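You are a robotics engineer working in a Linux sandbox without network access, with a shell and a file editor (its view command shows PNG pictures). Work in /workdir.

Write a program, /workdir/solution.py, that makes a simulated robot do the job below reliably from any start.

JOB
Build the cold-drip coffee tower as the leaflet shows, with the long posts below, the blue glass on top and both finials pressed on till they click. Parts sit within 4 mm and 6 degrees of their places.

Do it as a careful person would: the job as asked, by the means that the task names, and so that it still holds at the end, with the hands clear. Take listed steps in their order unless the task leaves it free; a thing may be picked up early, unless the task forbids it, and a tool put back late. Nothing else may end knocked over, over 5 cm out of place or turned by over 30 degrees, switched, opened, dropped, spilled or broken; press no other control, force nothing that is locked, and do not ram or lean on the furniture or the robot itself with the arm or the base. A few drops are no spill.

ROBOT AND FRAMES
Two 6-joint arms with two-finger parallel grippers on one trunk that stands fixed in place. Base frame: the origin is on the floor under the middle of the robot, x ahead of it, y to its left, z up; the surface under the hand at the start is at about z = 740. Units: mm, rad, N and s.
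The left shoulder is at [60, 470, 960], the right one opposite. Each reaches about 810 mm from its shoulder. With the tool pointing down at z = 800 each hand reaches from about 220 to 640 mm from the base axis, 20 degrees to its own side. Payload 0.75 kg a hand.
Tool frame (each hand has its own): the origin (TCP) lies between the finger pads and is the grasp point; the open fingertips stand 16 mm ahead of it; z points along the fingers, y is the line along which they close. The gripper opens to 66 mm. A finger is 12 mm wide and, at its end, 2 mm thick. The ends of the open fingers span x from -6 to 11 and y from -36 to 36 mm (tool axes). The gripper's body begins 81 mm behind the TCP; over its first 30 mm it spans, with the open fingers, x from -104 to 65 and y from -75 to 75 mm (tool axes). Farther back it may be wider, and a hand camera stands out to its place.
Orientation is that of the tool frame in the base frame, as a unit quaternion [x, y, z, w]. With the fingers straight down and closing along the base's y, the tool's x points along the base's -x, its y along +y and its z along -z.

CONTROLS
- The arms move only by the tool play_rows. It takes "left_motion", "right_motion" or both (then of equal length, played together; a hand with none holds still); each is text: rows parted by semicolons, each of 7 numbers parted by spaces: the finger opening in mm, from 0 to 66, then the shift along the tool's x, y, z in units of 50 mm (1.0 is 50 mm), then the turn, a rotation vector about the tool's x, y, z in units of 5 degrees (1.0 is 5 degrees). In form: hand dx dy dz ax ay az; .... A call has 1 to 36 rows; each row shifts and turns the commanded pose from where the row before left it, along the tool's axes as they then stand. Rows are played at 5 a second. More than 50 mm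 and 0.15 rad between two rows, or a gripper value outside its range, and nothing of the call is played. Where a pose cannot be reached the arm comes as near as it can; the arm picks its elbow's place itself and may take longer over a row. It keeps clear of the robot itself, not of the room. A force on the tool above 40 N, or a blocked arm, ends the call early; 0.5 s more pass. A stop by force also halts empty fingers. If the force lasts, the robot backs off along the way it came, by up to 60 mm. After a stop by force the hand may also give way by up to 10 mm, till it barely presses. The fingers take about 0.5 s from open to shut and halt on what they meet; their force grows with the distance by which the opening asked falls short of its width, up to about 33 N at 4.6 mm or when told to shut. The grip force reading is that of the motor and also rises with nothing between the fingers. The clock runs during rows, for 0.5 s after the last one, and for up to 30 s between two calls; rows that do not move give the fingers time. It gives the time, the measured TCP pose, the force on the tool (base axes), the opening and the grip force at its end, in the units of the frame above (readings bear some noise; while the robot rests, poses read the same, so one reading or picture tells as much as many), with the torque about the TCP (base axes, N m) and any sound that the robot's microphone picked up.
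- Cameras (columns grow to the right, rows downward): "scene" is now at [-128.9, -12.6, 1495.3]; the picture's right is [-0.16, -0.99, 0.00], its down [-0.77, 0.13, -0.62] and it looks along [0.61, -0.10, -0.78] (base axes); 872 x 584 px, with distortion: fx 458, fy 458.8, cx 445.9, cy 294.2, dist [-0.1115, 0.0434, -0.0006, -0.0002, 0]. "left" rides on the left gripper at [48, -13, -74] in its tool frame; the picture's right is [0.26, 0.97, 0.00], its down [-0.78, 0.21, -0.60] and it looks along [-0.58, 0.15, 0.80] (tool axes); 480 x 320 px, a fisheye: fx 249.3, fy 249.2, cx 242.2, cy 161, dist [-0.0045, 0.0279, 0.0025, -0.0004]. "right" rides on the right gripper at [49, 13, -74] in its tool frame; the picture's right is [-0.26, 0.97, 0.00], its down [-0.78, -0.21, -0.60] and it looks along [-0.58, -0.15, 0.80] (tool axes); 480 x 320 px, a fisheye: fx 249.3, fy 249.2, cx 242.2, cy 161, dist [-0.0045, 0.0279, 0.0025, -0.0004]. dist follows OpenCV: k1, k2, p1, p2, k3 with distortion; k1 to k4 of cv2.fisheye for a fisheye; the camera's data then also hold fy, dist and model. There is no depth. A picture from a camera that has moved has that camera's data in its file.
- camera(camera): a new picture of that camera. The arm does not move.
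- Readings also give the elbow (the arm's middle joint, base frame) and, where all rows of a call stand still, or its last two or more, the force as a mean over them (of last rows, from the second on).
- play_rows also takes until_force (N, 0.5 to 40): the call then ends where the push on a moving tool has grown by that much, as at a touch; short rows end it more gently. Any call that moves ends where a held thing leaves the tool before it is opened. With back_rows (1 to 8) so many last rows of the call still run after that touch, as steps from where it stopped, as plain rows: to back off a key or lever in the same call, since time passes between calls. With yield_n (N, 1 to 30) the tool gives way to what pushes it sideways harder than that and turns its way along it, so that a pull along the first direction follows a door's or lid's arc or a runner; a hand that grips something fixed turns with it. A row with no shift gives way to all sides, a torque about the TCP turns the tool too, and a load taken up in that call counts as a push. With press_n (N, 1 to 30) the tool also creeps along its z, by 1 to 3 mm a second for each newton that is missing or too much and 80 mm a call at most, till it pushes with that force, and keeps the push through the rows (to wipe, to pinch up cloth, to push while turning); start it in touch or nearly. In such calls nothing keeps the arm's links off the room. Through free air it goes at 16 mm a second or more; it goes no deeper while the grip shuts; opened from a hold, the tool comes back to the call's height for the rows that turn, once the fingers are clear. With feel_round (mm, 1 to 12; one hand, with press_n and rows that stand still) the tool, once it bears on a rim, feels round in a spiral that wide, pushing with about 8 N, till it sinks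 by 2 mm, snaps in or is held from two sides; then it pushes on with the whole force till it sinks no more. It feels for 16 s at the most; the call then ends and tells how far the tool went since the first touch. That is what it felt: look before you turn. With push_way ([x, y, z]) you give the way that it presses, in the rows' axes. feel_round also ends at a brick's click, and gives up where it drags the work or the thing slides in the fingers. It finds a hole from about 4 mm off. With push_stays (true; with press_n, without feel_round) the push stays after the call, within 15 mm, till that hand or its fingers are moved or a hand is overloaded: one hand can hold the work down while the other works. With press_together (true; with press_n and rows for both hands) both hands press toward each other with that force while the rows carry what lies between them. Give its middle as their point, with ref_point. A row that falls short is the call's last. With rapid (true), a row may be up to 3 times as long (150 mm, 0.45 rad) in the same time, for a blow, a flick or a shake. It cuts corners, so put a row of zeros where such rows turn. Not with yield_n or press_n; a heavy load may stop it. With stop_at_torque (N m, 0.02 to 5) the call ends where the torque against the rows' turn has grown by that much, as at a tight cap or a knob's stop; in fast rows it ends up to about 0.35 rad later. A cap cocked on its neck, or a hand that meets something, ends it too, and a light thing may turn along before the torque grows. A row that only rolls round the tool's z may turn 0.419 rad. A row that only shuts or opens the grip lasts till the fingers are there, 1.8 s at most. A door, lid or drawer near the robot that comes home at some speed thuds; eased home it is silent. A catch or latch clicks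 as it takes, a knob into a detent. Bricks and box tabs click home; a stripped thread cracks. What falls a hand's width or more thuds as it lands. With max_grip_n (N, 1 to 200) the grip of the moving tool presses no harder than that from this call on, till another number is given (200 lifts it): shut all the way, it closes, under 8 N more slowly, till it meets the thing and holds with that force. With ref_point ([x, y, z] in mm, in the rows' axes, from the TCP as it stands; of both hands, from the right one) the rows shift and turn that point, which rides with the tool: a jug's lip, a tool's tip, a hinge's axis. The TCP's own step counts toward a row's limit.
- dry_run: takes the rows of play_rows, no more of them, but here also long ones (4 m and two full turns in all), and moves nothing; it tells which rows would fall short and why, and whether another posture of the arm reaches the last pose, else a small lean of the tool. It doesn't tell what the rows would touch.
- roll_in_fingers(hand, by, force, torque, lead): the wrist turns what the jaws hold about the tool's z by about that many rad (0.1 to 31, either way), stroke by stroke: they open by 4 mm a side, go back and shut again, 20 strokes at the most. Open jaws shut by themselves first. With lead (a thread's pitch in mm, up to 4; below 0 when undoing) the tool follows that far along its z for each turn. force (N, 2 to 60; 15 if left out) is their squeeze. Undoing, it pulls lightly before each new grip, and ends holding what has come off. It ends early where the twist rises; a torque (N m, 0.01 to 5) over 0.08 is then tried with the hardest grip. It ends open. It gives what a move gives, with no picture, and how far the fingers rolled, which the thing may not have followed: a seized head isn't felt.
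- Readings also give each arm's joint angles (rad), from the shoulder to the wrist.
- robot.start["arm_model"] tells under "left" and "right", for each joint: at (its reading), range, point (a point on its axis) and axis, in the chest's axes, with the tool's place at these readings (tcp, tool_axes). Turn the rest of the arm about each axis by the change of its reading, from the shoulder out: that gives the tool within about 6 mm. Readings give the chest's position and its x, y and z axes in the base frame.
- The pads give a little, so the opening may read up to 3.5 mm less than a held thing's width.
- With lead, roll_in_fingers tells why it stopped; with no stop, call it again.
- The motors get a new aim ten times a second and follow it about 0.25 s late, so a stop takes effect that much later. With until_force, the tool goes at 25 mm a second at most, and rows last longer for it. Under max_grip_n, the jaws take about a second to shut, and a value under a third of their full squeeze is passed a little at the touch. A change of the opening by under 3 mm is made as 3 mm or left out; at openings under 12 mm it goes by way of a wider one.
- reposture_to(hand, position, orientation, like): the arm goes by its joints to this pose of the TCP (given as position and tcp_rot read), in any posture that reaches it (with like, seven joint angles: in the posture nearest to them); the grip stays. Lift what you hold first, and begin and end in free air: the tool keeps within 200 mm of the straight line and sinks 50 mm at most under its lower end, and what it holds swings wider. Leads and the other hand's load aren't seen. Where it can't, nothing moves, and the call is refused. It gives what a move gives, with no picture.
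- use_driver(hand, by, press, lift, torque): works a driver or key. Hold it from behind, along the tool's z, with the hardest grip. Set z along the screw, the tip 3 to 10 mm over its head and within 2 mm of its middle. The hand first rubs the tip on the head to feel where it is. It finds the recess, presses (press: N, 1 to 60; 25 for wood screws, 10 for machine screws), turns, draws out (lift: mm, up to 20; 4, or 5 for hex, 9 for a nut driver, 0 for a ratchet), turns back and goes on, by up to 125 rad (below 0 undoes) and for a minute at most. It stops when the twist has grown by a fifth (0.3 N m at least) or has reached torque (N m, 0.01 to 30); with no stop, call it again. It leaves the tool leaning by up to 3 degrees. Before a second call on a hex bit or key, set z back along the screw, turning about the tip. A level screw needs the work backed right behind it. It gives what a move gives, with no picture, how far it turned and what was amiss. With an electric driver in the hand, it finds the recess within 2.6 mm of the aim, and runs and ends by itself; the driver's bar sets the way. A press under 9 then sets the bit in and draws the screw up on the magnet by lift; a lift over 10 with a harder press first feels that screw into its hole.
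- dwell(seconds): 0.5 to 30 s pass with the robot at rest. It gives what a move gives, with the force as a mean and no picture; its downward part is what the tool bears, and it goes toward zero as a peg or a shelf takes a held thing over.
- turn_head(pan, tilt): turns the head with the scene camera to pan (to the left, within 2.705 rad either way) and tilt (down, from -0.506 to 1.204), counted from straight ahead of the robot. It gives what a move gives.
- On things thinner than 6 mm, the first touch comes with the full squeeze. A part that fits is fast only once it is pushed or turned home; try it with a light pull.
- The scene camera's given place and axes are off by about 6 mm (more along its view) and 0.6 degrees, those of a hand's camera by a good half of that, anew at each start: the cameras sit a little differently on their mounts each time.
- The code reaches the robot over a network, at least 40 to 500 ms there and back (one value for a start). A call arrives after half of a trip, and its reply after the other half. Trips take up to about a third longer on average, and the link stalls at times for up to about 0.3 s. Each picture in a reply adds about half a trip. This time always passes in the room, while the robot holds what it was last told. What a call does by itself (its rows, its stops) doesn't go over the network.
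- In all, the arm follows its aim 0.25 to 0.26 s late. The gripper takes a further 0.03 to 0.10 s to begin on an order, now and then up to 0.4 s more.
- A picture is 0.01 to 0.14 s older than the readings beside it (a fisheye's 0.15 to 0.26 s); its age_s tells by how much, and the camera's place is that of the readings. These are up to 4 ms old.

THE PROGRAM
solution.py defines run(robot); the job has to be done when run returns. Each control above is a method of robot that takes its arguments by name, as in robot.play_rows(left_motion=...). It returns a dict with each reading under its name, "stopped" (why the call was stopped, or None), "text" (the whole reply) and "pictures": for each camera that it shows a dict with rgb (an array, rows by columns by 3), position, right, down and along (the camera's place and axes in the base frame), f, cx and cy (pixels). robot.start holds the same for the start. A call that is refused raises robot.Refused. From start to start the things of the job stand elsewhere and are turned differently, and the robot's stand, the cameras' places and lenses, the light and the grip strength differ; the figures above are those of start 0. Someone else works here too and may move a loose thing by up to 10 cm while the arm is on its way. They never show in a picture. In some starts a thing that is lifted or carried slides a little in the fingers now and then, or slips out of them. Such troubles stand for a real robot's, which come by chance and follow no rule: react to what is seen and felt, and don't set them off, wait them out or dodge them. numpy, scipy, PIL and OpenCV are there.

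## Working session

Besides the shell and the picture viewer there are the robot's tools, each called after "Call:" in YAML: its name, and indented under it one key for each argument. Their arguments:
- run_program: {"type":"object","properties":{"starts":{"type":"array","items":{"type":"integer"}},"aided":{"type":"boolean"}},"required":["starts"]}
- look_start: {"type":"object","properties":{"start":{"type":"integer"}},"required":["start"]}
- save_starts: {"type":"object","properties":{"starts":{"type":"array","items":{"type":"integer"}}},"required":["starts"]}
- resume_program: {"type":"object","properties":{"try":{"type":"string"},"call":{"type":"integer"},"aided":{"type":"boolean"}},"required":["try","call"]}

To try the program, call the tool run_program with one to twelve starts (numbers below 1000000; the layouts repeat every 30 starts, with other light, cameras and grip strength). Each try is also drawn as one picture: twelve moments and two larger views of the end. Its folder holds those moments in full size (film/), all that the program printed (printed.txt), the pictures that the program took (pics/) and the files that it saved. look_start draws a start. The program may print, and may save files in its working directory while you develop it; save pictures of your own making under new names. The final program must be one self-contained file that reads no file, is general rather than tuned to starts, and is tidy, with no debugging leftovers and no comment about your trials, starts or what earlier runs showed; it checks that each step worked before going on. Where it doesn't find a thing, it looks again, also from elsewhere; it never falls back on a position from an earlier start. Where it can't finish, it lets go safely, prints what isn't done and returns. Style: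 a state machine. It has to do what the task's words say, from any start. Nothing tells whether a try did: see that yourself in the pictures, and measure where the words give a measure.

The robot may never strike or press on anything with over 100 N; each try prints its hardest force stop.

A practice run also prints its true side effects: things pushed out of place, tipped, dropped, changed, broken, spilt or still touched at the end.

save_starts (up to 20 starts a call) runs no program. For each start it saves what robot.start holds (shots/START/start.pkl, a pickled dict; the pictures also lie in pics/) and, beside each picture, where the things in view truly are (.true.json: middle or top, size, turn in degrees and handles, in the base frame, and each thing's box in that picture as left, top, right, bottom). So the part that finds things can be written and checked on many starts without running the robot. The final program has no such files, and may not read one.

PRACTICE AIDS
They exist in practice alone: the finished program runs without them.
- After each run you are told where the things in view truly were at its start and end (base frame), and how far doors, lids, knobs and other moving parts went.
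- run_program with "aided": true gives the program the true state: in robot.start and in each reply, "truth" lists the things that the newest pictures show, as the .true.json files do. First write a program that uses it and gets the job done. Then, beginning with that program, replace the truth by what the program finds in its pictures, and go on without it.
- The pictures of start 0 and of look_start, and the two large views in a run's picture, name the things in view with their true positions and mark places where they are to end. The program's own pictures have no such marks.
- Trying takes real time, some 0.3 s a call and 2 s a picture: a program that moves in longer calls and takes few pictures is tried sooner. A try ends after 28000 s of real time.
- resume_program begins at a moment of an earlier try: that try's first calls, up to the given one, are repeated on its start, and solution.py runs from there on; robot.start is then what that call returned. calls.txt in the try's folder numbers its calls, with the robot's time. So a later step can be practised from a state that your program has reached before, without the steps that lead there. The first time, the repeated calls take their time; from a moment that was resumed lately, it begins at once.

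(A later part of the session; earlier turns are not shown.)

```bash
cd /workdir; cat src/30_view.py src/40_bodies.py
```

```text
# ---------------------------------------------------------------- pictures

def colour_features(rgb):
    """Brightness and two hue ratios, as logarithms, of colours given relative to the table's white."""
    r, g, b = np.moveaxis(np.log(np.maximum(rgb, 0) + 0.04), -1, 0)
    return np.stack([(r + g + b) / 3, r - g, g - b], -1)


def stuff_odds(rgb):
    """For each colour the probability of each stuff."""
    features = colour_features(rgb).astype(np.float32)
    odds = np.zeros(features.shape[:-1] + (OTHER + 1,), np.float32)
    for stuff, share, mean, triangle in PALETTE:
        root = np.zeros((3, 3), np.float32)
        root[np.tril_indices(3)] = triangle
        z = (features - np.float32(mean)) @ np.linalg.inv(root).T
        odds[..., stuff] += share / np.linalg.det(root) * (1 + (z * z).sum(-1) / 8) ** -5.5
    odds[..., OTHER] += 1.5
    return odds / odds.sum(-1, keepdims=True)


class View:
    """One picture with its lens and the pose that the robot gave for it."""

    def __init__(self, picture):
        self.rgb = np.asarray(picture["rgb"], np.float32)
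        self.size = np.array(self.rgb.shape[1::-1])
        self.focal = np.array([picture["f"], picture.get("fy", picture["f"])])
        self.centre = np.array([picture["cx"], picture["cy"]])
        self.dist = np.r_[picture.get("dist", []), np.zeros(5)]
        self.fisheye = picture.get("model") == "fisheye"
        u, _, v = np.linalg.svd(np.array([picture["right"], picture["down"], picture["along"]], float).T)
        self.given = Pose(picture["position"], u @ v)
        self.pose = self.given
        self.white = None
        self.odds = None

    def pixels(self, points):
        """Where points of the base frame show; far outside the picture if they lie behind the lens."""
        x, y, z = np.moveaxis(self.pose.into(points), -1, 0)
        k = self.dist
        if self.fisheye:
            radius = np.maximum(np.hypot(x, y), 1e-9)
            angle = np.minimum(np.arctan2(radius, z), 1.5)
            a2 = angle * angle
            scale = angle * (1 + a2 * (k[0] + a2 * (k[1] + a2 * (k[2] + a2 * k[3])))) / radius
            x, y = x * scale, y * scale
        else:
            z = np.maximum(z, 1e-3)
            x, y = np.clip(x / z, -3, 3), np.clip(y / z, -3, 3)
            r2 = x * x + y * y
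            scale = 1 + r2 * (k[0] + r2 * (k[1] + r2 * k[4]))
            x, y = (x * scale + 2 * k[2] * x * y + k[3] * (r2 + 2 * x * x),
                    y * scale + k[2] * (r2 + 2 * y * y) + 2 * k[3] * x * y)
        return np.stack([x, y], -1) * self.focal + self.centre

    def shows(self, pixels, margin=3):
        return ((pixels >= margin) & (pixels <= self.size - 1 - margin)).all(-1)

    def sample(self, image, pixels):
        flat = pixels.reshape(-1, 2).astype(np.float32)
        padded = np.resize(flat, (len(flat) // 512 + 1, 512, 2))
        values = cv2.remap(image, padded, None, cv2.INTER_LINEAR, borderMode=cv2.BORDER_REPLICATE)
        return values.reshape(-1, *image.shape[2:])[:len(flat)].reshape(pixels.shape[:-1] + image.shape[2:])

    def balance(self, table, fallback):
        """Takes the colour at these points of the table as white, and works out what stuff each pixel may show."""
        colours = self.sample(self.rgb, self.pixels(table)) if len(table) else np.zeros((0, 3))
        bright = colours.min(1)
        self.white = fallback
        if len(colours) > 100 and np.percentile(bright, 80) > 110:
            level = np.percentile(bright, 80)
            self.white = np.median(colours[(bright > 0.88 * level) & (bright < 1.08 * level)], 0)
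        self.odds = stuff_odds(self.rgb / self.white)

    def chance(self, pixels, stuff):
        """Probability of the given stuff at the given pixels."""
        x, y = np.moveaxis(np.clip(np.rint(pixels), 0, self.size - 1).astype(int), -1, 0)
        return self.odds[y, x, stuff]


DECK_FRONT, DECK_TOP = 170.0, 833.0      # the robot's own deck, which carries the arms


def cast_all(bodies, eye, rays):
    """First hit of each ray among (shape, pose) pairs: depth, stuff and the body's number."""
    depth, stuff, owner = np.full(len(rays), np.inf), np.full(len(rays), OTHER), np.full(len(rays), -1)
    for number, (shape, pose) in enumerate(bodies):
        d, s = shape.cast(pose.into(eye), rays @ pose.R)
        nearer = d < depth
        depth[nearer], stuff[nearer], owner[nearer] = d[nearer], s[nearer], number
    return depth, stuff, owner


def screened(eye, points, balls):
    """Which points the robot's deck or one of the balls hides from the eye."""
    sight = points - eye
    far = np.linalg.norm(sight, axis=1)[:, None]
    along = sight / far @ (balls[:, :3] - eye).T
    miss = ((balls[:, :3] - eye) ** 2).sum(1) - along ** 2
    hidden = ((miss < balls[:, 3] ** 2) & (along > 0) & (along < far)).any(1)
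    if eye[0] < DECK_FRONT:
        hidden |= eye[2] + sight[:, 2] * (DECK_FRONT + 4 - eye[0]) / np.maximum(sight[:, 0], 1e-6) < DECK_TOP
    return hidden


class Outlines:
    """The outline points that the wanted bodies should show in a view, about one in every few pixels."""

    def __init__(self, view, bodies, wanted, balls, step=3.0):
        eye, found = view.pose.p, []
        for number in wanted:
            shape, pose = bodies[number]
            middle = pose.out(shape.middle)
            spread = view.focal[0] * shape.reach / max(length(middle - eye) - shape.reach, 1)
            if not view.shows(view.pixels(middle), -2 * spread):
                continue
            points, tangents, across, inside = shape.outline(pose.into(eye))
            world, tangents = pose.out(points), tangents @ pose.R.T
            pixels = view.pixels(world)
            pieces = np.linalg.norm(view.pixels(world + tangents) - pixels, axis=1)
            marks = np.floor(np.cumsum(np.minimum(pieces, step)) / np.clip(pieces.sum() / 60, step / 2, step))
            keep = (np.diff(marks, prepend=0) > 0) & view.shows(pixels, 4) & ~screened(eye, world, balls)
            found.append((np.full(keep.sum(), number), world[keep], tangents[keep], (across @ pose.R.T)[keep],
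                          inside[keep]))
        empty = (np.zeros(0, int), *np.zeros((3, 0, 3)), np.zeros(0, int))
        owner, world, tangents, across, inside = (np.concatenate(c) for c in zip(empty, *found))
        sight = world - eye
        far = np.linalg.norm(sight, axis=1)
        pixel = (far / view.focal[0])[:, None] * across
        rays = np.vstack([sight + k * pixel for k in (-1.2, -0.2, 0.2, 1.5, 3.5)])
        depth, stuff, hit = (a.reshape(5, -1) for a in cast_all(bodies, eye, unit(rays)))
        keep = ((hit[1] == owner) & (stuff[0] == inside) & (stuff[1] == inside) & (stuff[2] != inside)
                & (stuff[3] != inside) & (stuff[2] == stuff[3]) & (depth[2] > far - 4)
                & ~((stuff[4] == UNSEEN) | ((stuff[4] == BLACK) & (depth[4] < far - 4))))
        self.owner, self.world, self.inside = owner[keep], world[keep], inside[keep]
        self.trust = np.where(world[:, 2] < TABLE + 4, 0.15, np.where(depth[2] - far < 4, 0.5, 1.0))[keep]
        self.slack = np.minimum(np.array([shape.vague for shape, _ in bodies])[self.owner] * view.focal[0] / far[keep], 3)
        self.pixels = view.pixels(self.world)
        along = unit(view.pixels(self.world + 0.1 * unit(tangents[keep])) - self.pixels)
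        normal = along[:, ::-1] * (1, -1)
        outward = view.pixels(self.world + 0.1 * across[keep]) - self.pixels
        self.normal = normal * np.sign((normal * outward).sum(1))[:, None]
        rates = (view.pixels(self.world[:, None] + 0.05 * np.eye(3)) - self.pixels[:, None]).transpose(0, 2, 1) / 0.05
        self.rates = np.concatenate([rates, np.cross(self.world[:, None], rates)], 2)

    def match(self, view, chosen, shifts, blur):
        """For each set of pixel shifts of the chosen points, how much more their stuff shows inside than outside."""
        steps = (1.5 + blur * (np.arange(len(chosen)) * 0.618 % 1))[:, None] * self.normal[chosen]
        pixels, stuff = self.pixels[chosen] + shifts, self.inside[chosen]
        return (view.chance(pixels - steps, stuff) - view.chance(pixels + steps, stuff)).mean(-1)

    def search(self, view, reach):
        """Looks along each point's normal for its edge: the offset in pixels and a quality from 0 to 1."""
        reach = (reach + self.slack)[:, None]
        steps = np.arange(-2 * int(reach.max(initial=0) + 4), 2 * int(reach.max(initial=0) + 4) + 1) / 2
        line = self.pixels[:, None] + steps[:, None] * self.normal[:, None]
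        side = self.normal[:, None, ::-1] * (1, -1)
        colour = sum(view.sample(view.rgb, line + k * side) for k in (-1, 0, 1)) / (3 * view.white)
        own = view.chance(line, self.inside[:, None])
        slope = np.linalg.norm(colour[:, 9:-5] - colour[:, 5:-9], axis=2)
        deeper = view.chance(line[:, 2:-12] - 1.5 * self.slack[:, None, None] * self.normal[:, None], self.inside[:, None])
        inner = np.maximum(deeper, own[:, 4:-10])
        outer = np.minimum(own[:, 10:-4], own[:, 12:-2])
        peak = (slope >= np.roll(slope, 1, 1)) & (slope > np.roll(slope, -1, 1))
        offsets = steps[7:-7]
        quality = peak * np.tanh(slope / 0.1) ** 2 * np.sqrt(inner) * (1 - 0.85 * outer) * (np.abs(offsets) <= reach)
        best = (quality * np.exp(-0.5 * (offsets / reach) ** 2)).argmax(1)
        rows = np.arange(len(best))
        left, top, right = (slope[rows, np.clip(best + k, 0, len(offsets) - 1)] for k in (-2, 0, 2))
        fine = np.clip(0.5 * (left - right) / np.minimum(left - 2 * top + right, -1e-6), -0.5, 0.5)
        return offsets[best] + fine, quality[rows, best]

# ---------------------------------------------------------------- what is believed about arms, cameras and parts

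class Belief:
    """One Gaussian over the errors of the arms, the cameras and the parts' poses; each owns a slot of it."""

    def __init__(self):
        self.mean, self.cov = np.zeros(0), np.zeros((0, 0))

    def slot(self, sigmas):
        first = len(self.mean)
        self.mean = np.r_[self.mean, np.zeros(len(sigmas))]
        self.cov = block_diag(self.cov, np.diag(np.square(sigmas)))
        return slice(first, len(self.mean))

    def forget(self, slot):
        self.mean[slot] = self.cov[slot] = self.cov[:, slot] = 0

    def loosen(self, slot, sigmas, axes=None):
        root = np.diag(sigmas) if axes is None else axes * sigmas
        self.cov[slot, slot] += root @ root.T

    def columns(self, slot, block):
        matrix = np.zeros((6, len(self.mean)))
        matrix[:, slot] = block
        return matrix


class Part:
    """A part whose pose is kept relative to its carrier: another part, an arm, or nothing (the table)."""

    def __init__(self, kind, belief):
        self.kind, self.shape, self.belief = kind, SHAPES[kind], belief
        self.slot = belief.slot(np.zeros(6))
        self.anchor = self.carrier = None
        self.doubted = False         # it was not seen where it is believed to be

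    @property
    def known(self):
        return self.anchor is not None and (self.carrier is None or self.carrier.known)

    @property
    def local(self):
        return self.anchor.nudged(self.belief.mean[self.slot])

    @property
    def pose(self):
        return self.carrier.pose * self.local if self.carrier else self.local

    def put(self, pose, sigmas, carrier=None):
        """Believes the part to be at this pose in the carrier's frame."""
        self.anchor, self.carrier, self.doubted = pose, carrier, False
        self.belief.forget(self.slot)
        self.loosen(sigmas)

    def loosen(self, sigmas):
        """Allows for a shift and turn along the carrier's axes; a held part turns about the pads."""
        pivot = PAD - self.local.p if isinstance(self.carrier, Arm) else np.zeros(3)
        self.belief.loosen(self.slot, sigmas, lever(pivot))

    def motion(self):
        """How the part moves with each number of the belief."""
        if not self.carrier:
            return self.belief.columns(self.slot, lever(self.pose.p))
        return self.carrier.motion() + self.belief.columns(self.slot, lever(self.pose.p, self.carrier.pose.R))


class Finger:
    kind = "finger"

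    def __init__(self, arm, side):
        self.arm, self.side, self.shape, self.slot = arm, side, FINGERS[side], None

    @property
    def pose(self):
        return self.arm.pose * Pose((0, self.side * self.arm.opening / 2 + self.arm.pad[1], 0))

    def motion(self):
        return self.arm.motion() + self.arm.belief.columns(self.arm.jaw, np.r_[self.arm.pose.R[:, 1], 0, 0, 0][:, None])


class HeadCamera:
    name = "scene"

    def __init__(self, belief):
        self.belief = belief
        self.slot = belief.slot([4, 4, 7, 0.008, 0.008, 0.008])
        self.given = self.white = None

    def register(self, view):
        self.given = view.given

    @property
    def pose(self):
        return self.given * Pose().nudged(self.belief.mean[self.slot])

    def motion(self):
        return self.belief.columns(self.slot, lever(self.pose.p, self.given.R))


class HandCamera:
    def __init__(self, arm, picture):
        self.arm, self.name, self.belief, self.slot = arm, arm.name, arm.belief, arm.slot
        self.mount = arm.ideal(arm.q)[0].inverse() * View(picture).given
        self.error = self.belief.slot([3.2, 3.2, 3.2, 0.005, 0.005, 0.005])
        self.told, self.count = self.mount, 0        # the mount as the pictures tell it on average
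        self.white = None

    def register(self, view):
        """Follows the joints' creep since the last reading, which the picture's own pose tells."""
        tool = self.arm.ideal(self.arm.q)[0]
        self.count += 1
        self.told = self.told.nudged(self.told.twist_to(tool.inverse() * view.given) / self.count)
        self.arm.adjust(tool.twist_to(view.given * self.told.inverse()), 30)

    @property
    def local(self):
        return self.mount.nudged(self.belief.mean[self.error])

    @property
    def pose(self):
        return self.arm.pose * self.local

    def motion(self):
        return self.arm.motion() + self.belief.columns(self.error, lever(self.pose.p, self.arm.pose.R))


PAD = np.array([2.5, 0.0, 6.0])       # middle of the pads in the tool frame
NAIL = np.array([7.8, 0.0, 15.2])     # the edge of the shut fingertips that is lowest when the hand leans
WIDE = 66.0
UPPER_ARM = np.array([59.55, 0.0, 300.0])
FOREARM, HAND = 300.0, 199.7
LIMITS = np.array([[-3.0, -1.75, 0.42, -3.0, -1.75, -3.0], [3.0, 1.2, 2.9, 3.0, 2.1, 3.0]])
SLOP = np.full(6, 0.0007)
TURN_LEVER = np.array([1, 1, 1, 500, 500, 500])       # weighs the turn of a twist against its shift

# Balls that cover the hand (x, y, z, radius in the tool frame), and a finger from its pad outward.
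HAND_BALLS = np.array([(0, 0, -122, 38), (0, 0, -160, 36), (0, 0, -200, 44), (-87, 0, -122, 33), (-50, 0, -135, 24),
                       (55, 13, -84, 14), (38, 13, -92, 12)]
                      + [(x, y, -92, 20) for x in (-12, 19) for y in (-60, -30, 0, 30, 60)], float)
FINGER_BALLS = np.array([(3.4, 1, 11, 5), (2.5, 4, 1, 8.5), (1, 7, -12, 12.5), (6, 13, -30, 14), (-10, 10, -30, 12),
                         (15, 16, -50, 16), (-12, 15, -52, 18), (0, 18, -70, 22)], float)
LINK_RADII = np.array([50, 40, 38, 42, 55, 42, 36, 40, 46], float)


class Arm:
    """An arm's joints as read, and the model that tells where its hand truly is."""

    known = True

    def __init__(self, name, belief, start):
        self.name, self.belief = name, belief
        self.side = -1 if name == "left" else 1
        self.shoulder = np.array([60.0, -470.0 * self.side, 960.0])
        self.stand = belief.slot([2.5, 2.5, 2, 0.004, 0.004, 0.003])
        self.offsets = belief.slot([0.012, 0.009, 0.009, 0.035, 0.022, 0.03])
        self.slop = belief.slot(SLOP)
        self.slot = slice(self.stand.start, self.slop.stop)
        self.jaw = belief.slot([0.7])
        self.q = self.opening = self.squeeze = self.read_pose = None
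        self.read(start)
        self.fingers = [Finger(self, side) for side in (-1, 1)]
        self.camera = HandCamera(self, start["pictures"][name])
        self.held = None
        self.calibrated = False

    def read(self, reply):
        self.q = np.delete(np.array(reply[self.name + "_joint angles"], float), 2)
        self.opening = float(reply[self.name + "_gripper_width"])
        self.squeeze = float(reply[self.name + "_grip_force"])
        self.read_pose = Pose(reply[self.name + "_position"],
                              Rotation.from_quat(reply[self.name + "_tcp_rot"]).as_matrix())
        self.adjust(self.read_pose.p - self.ideal(self.q)[0].p, 200)

    def adjust(self, twist, damping):
        """Corrects the joints' readings so that the tool makes this small shift, or shift and turn."""
        scale = TURN_LEVER[:len(twist)]
        rates = self.jacobian(self.q)[:len(twist)] * scale[:, None]
        self.q = self.q + np.linalg.solve(rates.T @ rates + damping ** 2 * np.eye(6), rates.T @ (twist * scale))

    def jacobian(self, q):
        tool, points, axes = self.ideal(q)
        return np.c_[np.cross(axes, tool.p - points), axes].T

    def ideal(self, q):
        """The tool's pose in a faultless arm, with a point on each joint's axis and that axis."""
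        s = self.side
        upper = about_z(s * q[0]) @ about_y(q[1])
        fore = upper @ about_y(q[2])
        wrist = fore @ about_z(s * q[3]) @ about_y(q[4])
        elbow = self.shoulder + upper @ UPPER_ARM
        centre = elbow + FOREARM * fore[:, 2]
        return (Pose(centre + HAND * wrist[:, 2], wrist @ about_z(s * q[5])),
                np.array([self.shoulder, self.shoulder, elbow, centre, centre, centre]),
                np.array([s * UP, upper[:, 1], upper[:, 1], s * fore[:, 2], wrist[:, 1], s * wrist[:, 2]]))

    def errors(self):
        mean = self.belief.mean
        stand = Pose(self.shoulder).nudged(mean[self.stand]) * Pose(-self.shoulder)
        return stand, mean[self.offsets] + mean[self.slop]

    def tool(self, q):
        stand, offsets = self.errors()
        return stand * self.ideal(q + offsets)[0]

    def joints(self, pose, near=None):
        """The readings at which the tool truly has this pose, or None if it is out of reach."""
        stand, offsets = self.errors()
        pose = stand.inverse() * pose
        x, y, z = pose.p - HAND * pose.R[:, 2] - self.shoulder
        far, upper = length((x, y, z)), length(UPPER_ARM)
        if not 50 < far < upper + FOREARM:
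            return None
        crook, bearing = np.arctan2(UPPER_ARM[0], UPPER_ARM[2]), np.arctan2(y, x)
        lift = np.arctan2(np.hypot(x, y), z) - np.arccos((far ** 2 + upper ** 2 - FOREARM ** 2) / (2 * far * upper))
        bend = np.arccos((far ** 2 - upper ** 2 - FOREARM ** 2) / (2 * upper * FOREARM))
        m = (about_z(bearing) @ about_y(lift + bend)).T @ pose.R
        wrist = np.array([self.side * np.arctan2(m[1, 2], m[0, 2]), np.arccos(np.clip(m[2, 2], -1, 1)),
                          self.side * np.arctan2(m[2, 1], -m[2, 0])])
        if abs(wrap(wrist[0] - (0 if near is None else near[3]))) > np.pi / 2:
            wrist = wrap(wrist * (1, -1, 1) + (np.pi, 0, np.pi))
        q = np.r_[self.side * bearing, lift - crook, bend + crook, wrist] - offsets
        return q if (LIMITS[0] < q).all() and (q < LIMITS[1]).all() else None

    @property
    def pose(self):
        return self.tool(self.q)

    @property
    def pad(self):
        return PAD + (0, self.belief.mean[self.jaw][0], 0)

    def bearing(self, point):
        return float(np.arctan2(point[1] - self.shoulder[1], point[0] - self.shoulder[0]))

    def motion(self):
        _, points, axes = self.ideal(self.q + self.errors()[1])
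        turns = np.c_[np.cross(points, axes), axes].T
        return self.belief.columns(self.slot, np.c_[lever(self.shoulder), turns, turns])

    def balls(self, q, opening):
        """Balls (x, y, z, radius) that cover the links, then the hand, then the fingers."""
        stand, offsets = self.errors()
        tool, points, _ = self.ideal(q + offsets)
        links = np.vstack([np.linspace(points[1], points[2], 5), np.linspace(points[2], points[3], 6)[1:-1]])
        local = np.vstack([HAND_BALLS * (1, self.side, 1, 1)]
                          + [(FINGER_BALLS + (0, opening / 2, 0, 0)) * (1, side, 1, 1) for side in (-1, 1)])
        return np.c_[stand.out(np.vstack([links, tool.out(local[:, :3])])), np.r_[LINK_RADII, local[:, 3]]]
```

```bash
cd /workdir; cat src/45_world.py src/55_drive.py
```

```text
# ---------------------------------------------------------------- seeing

FEW_POINTS = 12      # with fewer outline points in view, a picture tells nothing about a body
TABLE_AREA = (185, -640), (790, 480)
AGREES = 0.42        # share of a body's outline that has to be found for the body to count as seen


def on_table(shift, turn_angle=0.0):
    return np.array([shift, shift, 0, 0, 0, turn_angle])


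def anyhow(shift, turn_angle):
    return np.array([shift] * 3 + [turn_angle] * 3)


def table_grid(xs, ys):
    return np.stack(np.meshgrid(xs, ys, [TABLE]), -1)[:, :, 0]


def standing(kind):
    """The poses in which a part may stand at the table's origin."""
    count, sweep = {"base": (18, np.pi), "bridge": (24, np.pi), "board": (48, 2 * np.pi)}.get(kind, (1, 0))
    return [Pose(TABLE * UP, about_z(sweep * k / count)) for k in range(count)]


def toppled(kind):
    """The poses in which a round part may lie, or stand on its head, at the table's origin."""
    if kind not in BALANCE:
        return []
    _, _, radii, heights = SHAPES[kind].bands.T[:4]
    hull = ConvexHull(np.c_[np.r_[radii, -radii, 0], np.r_[heights, heights, SHAPES[kind].high[2]]])
    poses = []
    for (x, z, offset), ends in zip(hull.equations, hull.points[hull.simplices]):
        along = (ends - (0, BALANCE[kind])) @ (z, -x)
        if x > -0.01 and z > -0.9 and along.min() < 0 < along.max() and np.ptp(along) > 8:
            axes = about_y(np.arctan2(x, -z))
            rest = Pose((0, 0, TABLE - offset) - (axes @ SHAPES[kind].middle) * (1, 1, 0), axes)
            poses += [Pose(R=about_z(yaw)) * rest for yaw in np.arange(0, 360, 12 if x > 0.01 else 360) * DEGREE]
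    return poses


class World:
    """The arms, cameras and parts, and the fitting of their models to pictures."""

    def __init__(self, start):
        self.belief = Belief()
        self.random = np.random.default_rng(0)
        self.arms = [Arm(name, self.belief, start) for name in ("left", "right")]
        self.head = HeadCamera(self.belief)
        self.parts = [Part(kind, self.belief) for kind in (
            "base", "board", "long post", "long post", "short post", "short post", "bridge", "bridge", "blue glass",
            "carafe", "amber glass", "lid", "finial", "finial", "filter")]
        self.base, self.board = self.parts[:2]
        for part, x in zip(self.parts[2:6], PEGS):
            part.put(Pose((x, 0, RACK)), np.array([0.3, 0.3, 0.1, 0.008, 0.008, 0]), self.board)
        self.backdrop = np.array([[2000.0, 0, 0]])
        self.bare_table = None

    @property
    def missing(self):
        return [part for part in self.parts if part.anchor is None or part.doubted]

    @property
    def floor(self):
        """How low the arms may go: while parts are missing, they keep above them."""
        return TABLE + (170 if self.bare_table is None else 85 if self.missing else 0)

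    def read(self, reply, moved):
        for arm in self.arms:
            arm.read(reply)
        self.belief.forget(moved.slop)
        self.belief.loosen(moved.slop, SLOP)
        self.belief.loosen(moved.offsets, 0.2 * SLOP)

    def other(self, arm):
        return self.arms[arm is self.arms[0]]

    def bodies(self):
        return [part for part in self.parts if part.known] + [finger for arm in self.arms for finger in arm.fingers]

    def screens(self, camera):
        """Balls that stand for whatever of the arms may hide things from this camera."""
        count = len(LINK_RADII)
        return np.vstack([arm.balls(arm.q, arm.opening)[:count + len(HAND_BALLS) * (arm.camera is not camera)]
                          for arm in self.arms])

    def open_view(self, camera, picture):
        view = View(picture)
        camera.register(view)
        view.pose = camera.pose
        eye, table = view.pose.p, table_grid(np.arange(240, 720, 12.0), np.arange(-500, 400, 12.0)).reshape(-1, 3)
        table = table[view.shows(view.pixels(table)) & ~screened(eye, table, self.screens(camera))]
        covered = np.isfinite(cast_all([(body.shape, body.pose) for body in self.bodies()], eye, unit(table - eye))[0])
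        view.balance(table[~covered], np.array([225.0, 222.0, 215.0]) if camera.white is None else camera.white)
        camera.white = view.white
        return view

    def outlines(self, view, camera, wanted, step=3.0):
        bodies = self.bodies()
        view.pose = camera.pose
        return Outlines(view, [(body.shape, body.pose) for body in bodies],
                        [bodies.index(body) for body in wanted], self.screens(camera), step)

    def jump(self, view, camera, wanted, slot):
        """Moves one slot of the belief, within its spread, to where the wanted bodies match the colours best."""
        values, vectors = np.linalg.eigh(self.belief.cov[slot, slot])
        root = vectors * np.sqrt(np.maximum(values, 0))
        lines, bodies, own = self.outlines(view, camera, wanted, 4.0), self.bodies(), camera.motion()
        if len(lines.owner) < FEW_POINTS:
            return
        chosen = np.arange(0, len(lines.owner), 1 + len(lines.owner) // 250)
        motions = {number: (bodies[number].motion() - own)[:, slot] @ root for number in set(lines.owner)}
        rates = np.array([lines.rates[i] @ motions[lines.owner[i]] for i in chosen])
        sizes, vectors = np.linalg.eigh(np.einsum("pik,pil->kl", rates, rates) / len(chosen))
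        sizes = np.sqrt(np.maximum(sizes, 1e-9))
        if sizes.max() < 1.5:
            return
        rates, best, spread = rates @ vectors, np.zeros(len(sizes)), 1.3 * sizes.max()
        for count in (1500, 500, 300, 200, 200):
            tries = best + self.random.normal(size=(count, len(sizes))) * np.minimum(1.3, spread / sizes) * (sizes > 0.7)
            tries[0] = best
            score = lines.match(view, chosen, (rates @ tries.T).transpose(2, 0, 1), min(spread / 2, 8))
            best = tries[(score - 0.004 * (tries ** 2).sum(1)).argmax()]
            if spread < 1.5:
                break
            spread /= 2.8
        self.belief.mean[slot] += root @ vectors @ best

    def evidence(self, view, camera, wanted, reach):
        """What the edges near the outlines say about the belief, and for each body in view the share found."""
        lines, bodies, own = self.outlines(view, camera, wanted), self.bodies(), camera.motion()
        offsets, quality = lines.search(view, reach)
        size = len(self.belief.mean)
        information, pull, shares = np.zeros((size, size)), np.zeros(size), {}
        for number in np.unique(lines.owner):
            body, mine = bodies[number], lines.owner == number
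            if mine.sum() < FEW_POINTS:
                continue
            miss, trust, slack = offsets[mine], lines.trust[mine], lines.slack[mine].mean()
            shares[body] = np.average((np.abs(miss) < 0.45 * reach + 0.1 + slack) & (quality[mine] > 0.2), weights=trust)
            middle = lines.world[mine].mean(0)
            rates = np.c_[np.einsum("pi,pik->pk", lines.normal[mine], lines.rates[mine]) @ lever(middle), 1 + 0 * miss]
            scale = 0.3 * (reach + slack)
            weights = trust * quality[mine] / (1 + (miss / scale) ** 2) / scale ** 2 * 0.5
            shift = 0.5 * body.shape.vague + 0.12 * length(middle - view.pose.p) / view.focal[0]
            fault = np.square(np.r_[anyhow(shift, 0.1 * shift / 30), 0.3 + 0.5 * slack])
            local = rates.T @ (rates * weights[:, None])
            damping = np.linalg.inv(np.eye(7) + local * fault)
            motion = lever(-middle) @ (body.motion() - own)
            information += motion.T @ (damping @ local)[:6, :6] @ motion
            pull += motion.T @ (damping @ rates.T @ (weights * miss))[:6]
        return information, pull, shares

    def fit(self, view, camera, wanted=None):
        """Updates the belief from a view; tells for each body in it the share of its outline that was found."""
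        belief = self.belief
        if wanted is None:
            wanted = [body for body in self.bodies() if body.slot
                      or body.arm.opening > 3 and (body.arm.calibrated or body.arm.camera is camera)]
        prior, cov, shares = belief.mean.copy(), belief.cov, {}
        own = [finger for finger in wanted if finger.kind == "finger" and finger.arm.camera is camera]
        if own:
            self.jump(view, camera, own, camera.error)
        self.jump(view, camera, [body for body in wanted if body not in own and body.slot], camera.slot)
        for body in wanted:
            if body.slot and self.spread(body, view) > 1.2:
                self.jump(view, camera, self.group(body), body.slot)
        for reach, least in ((4.5, 0.3), (3, 0.35), (2, AGREES), (2, AGREES)):
            information, pull, found = self.evidence(view, camera, wanted, reach)
            shares.update(found)
            if min(found.values(), default=1) < least:
                wanted = [body for body in wanted if found.get(body, 1) >= least]
                information, pull, _ = self.evidence(view, camera, wanted, reach)
            cov = np.linalg.solve(np.eye(len(prior)) + belief.cov @ information, belief.cov)
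            belief.mean = prior + cov @ (pull + information @ (belief.mean - prior))
        belief.cov = (cov + cov.T) / 2
        view.pose = camera.pose
        return shares

    def seek(self, part, view, camera, share, sigmas):
        """Searches round a part's pose for one that shows more of its outline than this share; tells the best share."""
        belief = self.belief
        best = mean, cov = belief.mean, belief.cov
        for scale, scatter in ((0.5, 0), (1, 0), (0.6, 1), (0.6, 1)):
            belief.mean, belief.cov = mean.copy(), cov.copy()
            part.loosen(scale * sigmas)
            belief.mean[part.slot] += scatter * self.random.multivariate_normal(
                np.zeros(6), (belief.cov - cov)[part.slot, part.slot], check_valid="ignore")
            found = self.fit(view, camera, self.group(part)).get(part, 0)
            if found > max(share + 0.12, AGREES):
                share, best = found, (belief.mean, belief.cov)
            if share > 0.75:
                break
        belief.mean, belief.cov = best
        view.pose = camera.pose
        return share

    def spread(self, part, view):
        """Roughly how many pixels the part may be off by its own uncertainty."""
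        sigmas = np.sqrt(np.abs(np.diag(self.belief.cov)[part.slot]))
        return ((sigmas[:3].max() + sigmas[3:].max() * part.shape.reach) * view.focal[0]
                / length(part.pose.out(part.shape.middle) - view.pose.p))

    def group(self, part):
        """The part and those that stand on it."""
        return [part] + [rider for rider in self.parts if rider.carrier is part]

    def likely_places(self, part, view, camera, rests):
        """Poses on the table where the picture has the part's colours in a patch of its size, the best first."""
        (x0, y0), (x1, y1) = TABLE_AREA
        shape, group = part.shape, self.group(part)
        step = 3.0 if shape.reach < 45 else 5.0
        spots = table_grid(np.arange(x0, x1, step), np.arange(y0, y1, step)).reshape(-1, 3) - TABLE * UP
        colours = view.odds[..., sorted({stuff for member in group for stuff in member.shape.stuffs})].sum(-1)
        middles = spots + rests[0].out(shape.middle)
        pixels = view.pixels(middles)
        size = shape.reach * view.focal[0] / (1.3 * (view.pose.p[2] - TABLE))
        near, around = (view.sample(cv2.blur(colours, (int(k * size) | 1,) * 2), pixels) for k in (1.2, 4))
        keep = np.flatnonzero(view.shows(pixels, -10) & (near > 0.1))
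        keep = keep[~screened(view.pose.p, middles[keep] + 10 * UP, self.screens(camera) * (1, 1, 1, 0.8))]
        if not len(keep):
            return
        skin = np.vstack([shape.skin] + [rider.local.out(rider.shape.skin) for rider in group[1:]])
        spots, probes, scores = spots[keep], skin[self.random.choice(len(skin), 60)], []
        for rest in rests:
            pixels = view.pixels(spots[:, None] + rest.out(probes))
            scores.append(np.where(view.shows(pixels), view.sample(colours, pixels), 0.3).mean(1) - around[keep])
        scores = np.array(scores)
        taken = [other.pose.out(other.shape.skin) for other in self.parts if other.known and other not in group]
        taken = cKDTree(np.vstack(taken + [np.zeros((1, 3))]))
        while scores.max() > 0.2:
            r, s = np.unravel_index(scores.argmax(), scores.shape)
            pose = rests[r].shifted(spots[s])
            alike = [np.trace(rest.R.T @ pose.R) > 2.5 for rest in rests]
            scores[np.ix_(alike, np.linalg.norm(spots - spots[s], axis=1) < 0.3 * shape.reach + 8)] = 0
            if (taken.query(pose.out(probes), distance_upper_bound=4)[0] < 4).mean() < 0.08:
                yield pose

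    def find(self, part, view, camera, rests):
        """Searches a view for the part in one of the resting poses; on success the belief holds it there."""
        belief, best, group = self.belief, (0.6, None), self.group(part)
        before = belief.mean.copy(), belief.cov.copy(), part.anchor, part.carrier, part.doubted
        for _, pose in zip(range(8), self.likely_places(part, view, camera, rests)):
            part.put(pose, on_table(5, 0.12 * (len(rests) > 1)))
            shares = self.fit(view, camera, group)
            share = np.mean(list(shares.values())) if part in shares else 0
            if share > best[0]:
                best = share, part.pose
            belief.mean, belief.cov = before[0].copy(), before[1].copy()
            part.anchor, part.carrier, part.doubted = before[2:]
            if share > 0.85:
                break
        view.pose = camera.pose
        if best[1] is not None:
            part.put(best[1], on_table(5, 0.05 * (len(rests) > 1)))
        return best[1] is not None

    def map_table(self, view):
        """Finds from the head's view where the table is bare, and where the leaflet and the wall begin."""
        grid = table_grid(np.arange(180, 1000, 5.0), np.arange(-750, 600, 5.0))
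        points, eye = grid.reshape(-1, 3), view.pose.p
        pixels = view.pixels(points)
        parts = [(part.shape, part.pose) for part in self.parts if part.known]
        covered = np.isfinite(cast_all(parts, eye, unit(points - eye))[0]) | screened(eye, points, self.screens(self.head))
        grey = cv2.GaussianBlur(view.rgb.mean(2), (0, 0), 0.8)
        printed = cv2.dilate(1 - grey / np.maximum(cv2.morphologyEx(grey, cv2.MORPH_CLOSE, np.ones((9, 9))), 1), None)
        plain = (view.sample(view.odds[..., TOP] + view.odds[..., STEEL], pixels) > 0.5) & (view.sample(printed, pixels) < 0.08)
        covered, plain, shown = (a.reshape(grid.shape[:2]).astype(np.uint8) for a in (covered, plain, view.shows(pixels)))
        covered = cv2.dilate(covered, np.ones((7, 7)))
        strange = cv2.morphologyEx((1 - plain) & (1 - covered) & shown, cv2.MORPH_CLOSE, np.ones((17, 17)))
        strange = cv2.morphologyEx(strange, cv2.MORPH_OPEN, np.ones((17, 17)))
        foot = grid[(strange > cv2.erode(strange, np.ones((3, 3)))) & (grid[..., 0] > 480) & (grid[..., 1] > -640)
                    & (grid[..., 1] < 300)][::2]
        self.backdrop = np.vstack([self.backdrop] + [foot + (0.4 * z - 5, 0, z) for z in range(0, 280, 12)])
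        bare = cv2.erode((plain | covered) & shown & (1 - strange), np.ones((7, 7)), borderValue=0) > 0
        self.bare_table = grid[::2, ::2][(bare & (grid[..., 0] > 255) & (grid[..., 0] < 640) & (np.abs(grid[..., 1]) < 500))[::2, ::2]]

# ---------------------------------------------------------------- moving

class Trouble(Exception):
    """A step went otherwise than planned."""


class Lag:
    """Learns by how much an arm's joints come to rest beside their aim.

    The unknowns: where the aim truly is (rows only move it), friction, its growth with a joint's load,
    sag under the arm's own weight, and the mass in the hand.
    """

    AIM, LOAD = slice(0, 6), slice(19, 20)
    SAG = np.array([0, 2.6, 2.5, 17, 5, 0]) / 1000       # rad per N m

    def __init__(self, arm):
        self.arm, self.belief = arm, Belief()
        self.belief.slot(np.zeros(6))
        for means, sigmas in (((2.3, 2, 2, 2, 3, 2.5), (1, 1.5, 1.5, 1.2, 1.2, 1.2)), ((1.5, 1.1, 7), (0.5, 0.6, 3)),
                              (1000 * self.SAG[1:5], (0.6, 0.6, 4, 5)), ((0,), (0,))):
            slot = self.belief.slot(np.array(sigmas) / 1000)
            self.belief.mean[slot] = np.array(means) / 1000
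        self.doubt_aim([2, 2, 9, 0.015, 0.015, 0.005])

    def doubt_aim(self, sigmas):
        self.belief.loosen(self.AIM, sigmas, lever(self.arm.read_pose.p))

    def load(self, kilograms):
        self.belief.forget(self.LOAD)
        self.belief.mean[self.LOAD] = kilograms
        self.belief.loosen(self.LOAD, [kilograms / 2])

    def rates(self, q, way):
        """How the joints' rest depends on the unknowns; way tells for each joint which way it last moved."""
        tool, points, axes = self.arm.ideal(q)
        masses = ((0.79, 0.33 * points[1] + 0.67 * points[2], 2), (0.85, 0.3 * points[2] + 0.7 * points[3], 3),
                  (0.7, (points[3] + tool.p) / 2, 6), (1.0, tool.p, 6))
        *links, load = (9.81e-3 * mass * (np.cross(UP, point - points) * axes).sum(1) * (np.arange(6) < joints)
                        for mass, point, joints in masses)
        weight = sum(links)
        return np.c_[self.undo(q) @ lever(-tool.p), -np.diag(way), -np.diag(way * np.abs(weight))[:, 1:4],
                     np.diag(weight)[:, 1:5], load * self.SAG]

    def undo(self, q):
        """The turns of the joints that give the tool a small twist."""
        return np.linalg.pinv(self.arm.jacobian(q) * TURN_LEVER[:, None], rcond=0.02) * TURN_LEVER

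    def aim_for(self, q, way):
        return self.arm.ideal(q - self.rates(q, way) @ self.belief.mean)[0]

    def learn(self, q, way, travel):
        """Takes in how the arm missed q; gives the move that puts the aim as reckoned onto the true one."""
        belief, rates, miss = self.belief, self.rates(q, way), np.clip(self.arm.q - q, -0.04, 0.04)
        scatter = self.undo(q) * anyhow(0.6, 0.0015)
        noise = 0.0017 + 0.001 * min(1, travel / 300) + 0.01 * (np.abs(way) < 1) + 0.05 * (abs(q[4]) < 0.2)
        noise = np.diag(noise ** 2) + scatter @ scatter.T
        surprise = miss @ np.linalg.solve(rates @ belief.cov @ rates.T + noise, miss)
        self.doubt_aim(anyhow(0.1, 0.0002) * np.clip(surprise - 18, 1, 12))
        gain = belief.cov @ rates.T @ np.linalg.inv(rates @ belief.cov @ rates.T + noise)
        belief.mean += gain @ miss
        belief.cov -= gain @ rates @ belief.cov
        correction, belief.mean[self.AIM] = Pose().nudged(belief.mean[self.AIM]), 0
        return correction


class Servo:
    """Plays joint paths of one arm, leading each joint by what holds it back."""

    def __init__(self, robot, world, arm):
        self.robot, self.world, self.arm = robot, world, arm
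        self.aim, self.lag, self.way = arm.read_pose, Lag(arm), np.zeros(6)
        self.grip = min(WIDE, arm.opening)
        self.heard = ""

    def send(self, poses, **options):
        """Plays commanded poses."""
        for first in range(0, len(poses), 36):
            rows = []
            for pose in poses[first:first + 36]:
                step = self.aim.inverse() * pose
                rows.append(" ".join(f"{v:.4f}" for v in (self.grip, *step.p / 50, *turn_vector(step.R) / (5 * DEGREE))))
                self.aim = pose
            reply = self.robot.play_rows(**{self.arm.name + "_motion": ";".join(rows)}, **options)
            self.world.read(reply, self.arm)
            self.heard += str(reply.get("heard") or "")
            halt = reply.get("stopped") or next((key for key in reply if "out of reach" in key), None)
            if halt:
                self.aim, self.way = self.arm.read_pose, np.zeros(6)
                self.lag.doubt_aim(anyhow(8, 0.02))
                raise Trouble(f"the {self.arm.name} arm stopped: {halt}")

    def follow(self, postures, stride=40.0, learn=True, still=1, **options):
        """Goes through the postures, easing in and out; stride gives the millimetres a row, maybe by posture."""
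        path = [self.arm.q]
        for q in postures:
            path.extend(np.linspace(path[-1], q, 2 + int(np.abs(q - path[-1]).max() / 0.03))[1:])
        path = np.array(path)
        tools = [self.arm.ideal(q)[0] for q in path]
        stride = np.array([stride(q) for q in path[1:]]) if callable(stride) else stride
        steps = np.abs([a.twist_to(b) for a, b in zip(tools, tools[1:])])
        rows = np.r_[0, np.cumsum(np.max([np.linalg.norm(steps[:, :3], axis=1) / stride,
                                          np.linalg.norm(steps[:, 3:], axis=1) / np.minimum(stride / 250, 0.13),
                                          np.abs(np.diff(path, axis=0)).max(1) / 0.2], 0) + 1e-9)]
        pace = np.ones(int(rows[-1] + 1.9) + (rows[-1] > 4))
        pace[[0, -1]] = 0.5
        poses, last = [], path[0]
        for mark in np.cumsum(pace) / pace.sum() * rows[-1]:
            q = np.array([np.interp(mark, rows, joint) for joint in path.T])
            self.way = np.clip(self.way + (q - last) / 0.0008, -1, 1)
            poses.append(self.lag.aim_for(q, self.way))
            last = q
        self.send(within_limits(self.aim, poses) + poses[-1:] * still, **options)
        if learn:
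            self.aim = self.lag.learn(last, self.way, span(path[0], last)) * self.aim

    def line(self, *targets, **options):
        """Takes the tool along straight lines through the target poses."""
        postures, pose = [self.arm.q], self.arm.pose
        for target in targets:
            twist = pose.twist_to(target)
            for t in np.linspace(0, 1, 2 + int(length(twist[:3]) / 8 + length(twist[3:]) / 0.05))[1:]:
                postures.append(self.arm.joints(pose.nudged(t * twist), postures[-1]))
                if postures[-1] is None:
                    raise Trouble(f"the {self.arm.name} arm cannot reach along its way")
            pose = target
        self.follow(postures[1:], **options)

    def push(self, target, newtons):
        """Keeps the tool at the target while it bears straight down with about this force."""
        q = self.arm.joints(target, self.arm.q)
        if q is None:
            raise Trouble(f"the {self.arm.name} arm cannot reach where it is to push")
        torques = -self.arm.jacobian(q)[2] * newtons / 1000
        self.way = np.clip(torques / 0.5, -1, 1)
        goal = self.arm.ideal(q - self.lag.rates(q, self.way) @ self.lag.belief.mean + Lag.SAG * torques)[0]
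        self.send([self.aim.nudged(self.aim.twist_to(goal) * k / 4) for k in range(1, 5)] + [goal])

    def fingers(self, opening, **options):
        self.grip = opening
        self.send([self.aim] * 2, **options)


def within_limits(start, poses):
    """The poses with others put between them where one row could not bridge the gap."""
    result = []
    for pose in poses:
        twist = start.twist_to(pose)
        count = 1 + int(max(length(twist[:3]) / 49, length(twist[3:]) / 0.147))
        result += [start.nudged(twist * k / count) for k in range(1, count)] + [pose]
        start = pose
    return result
```

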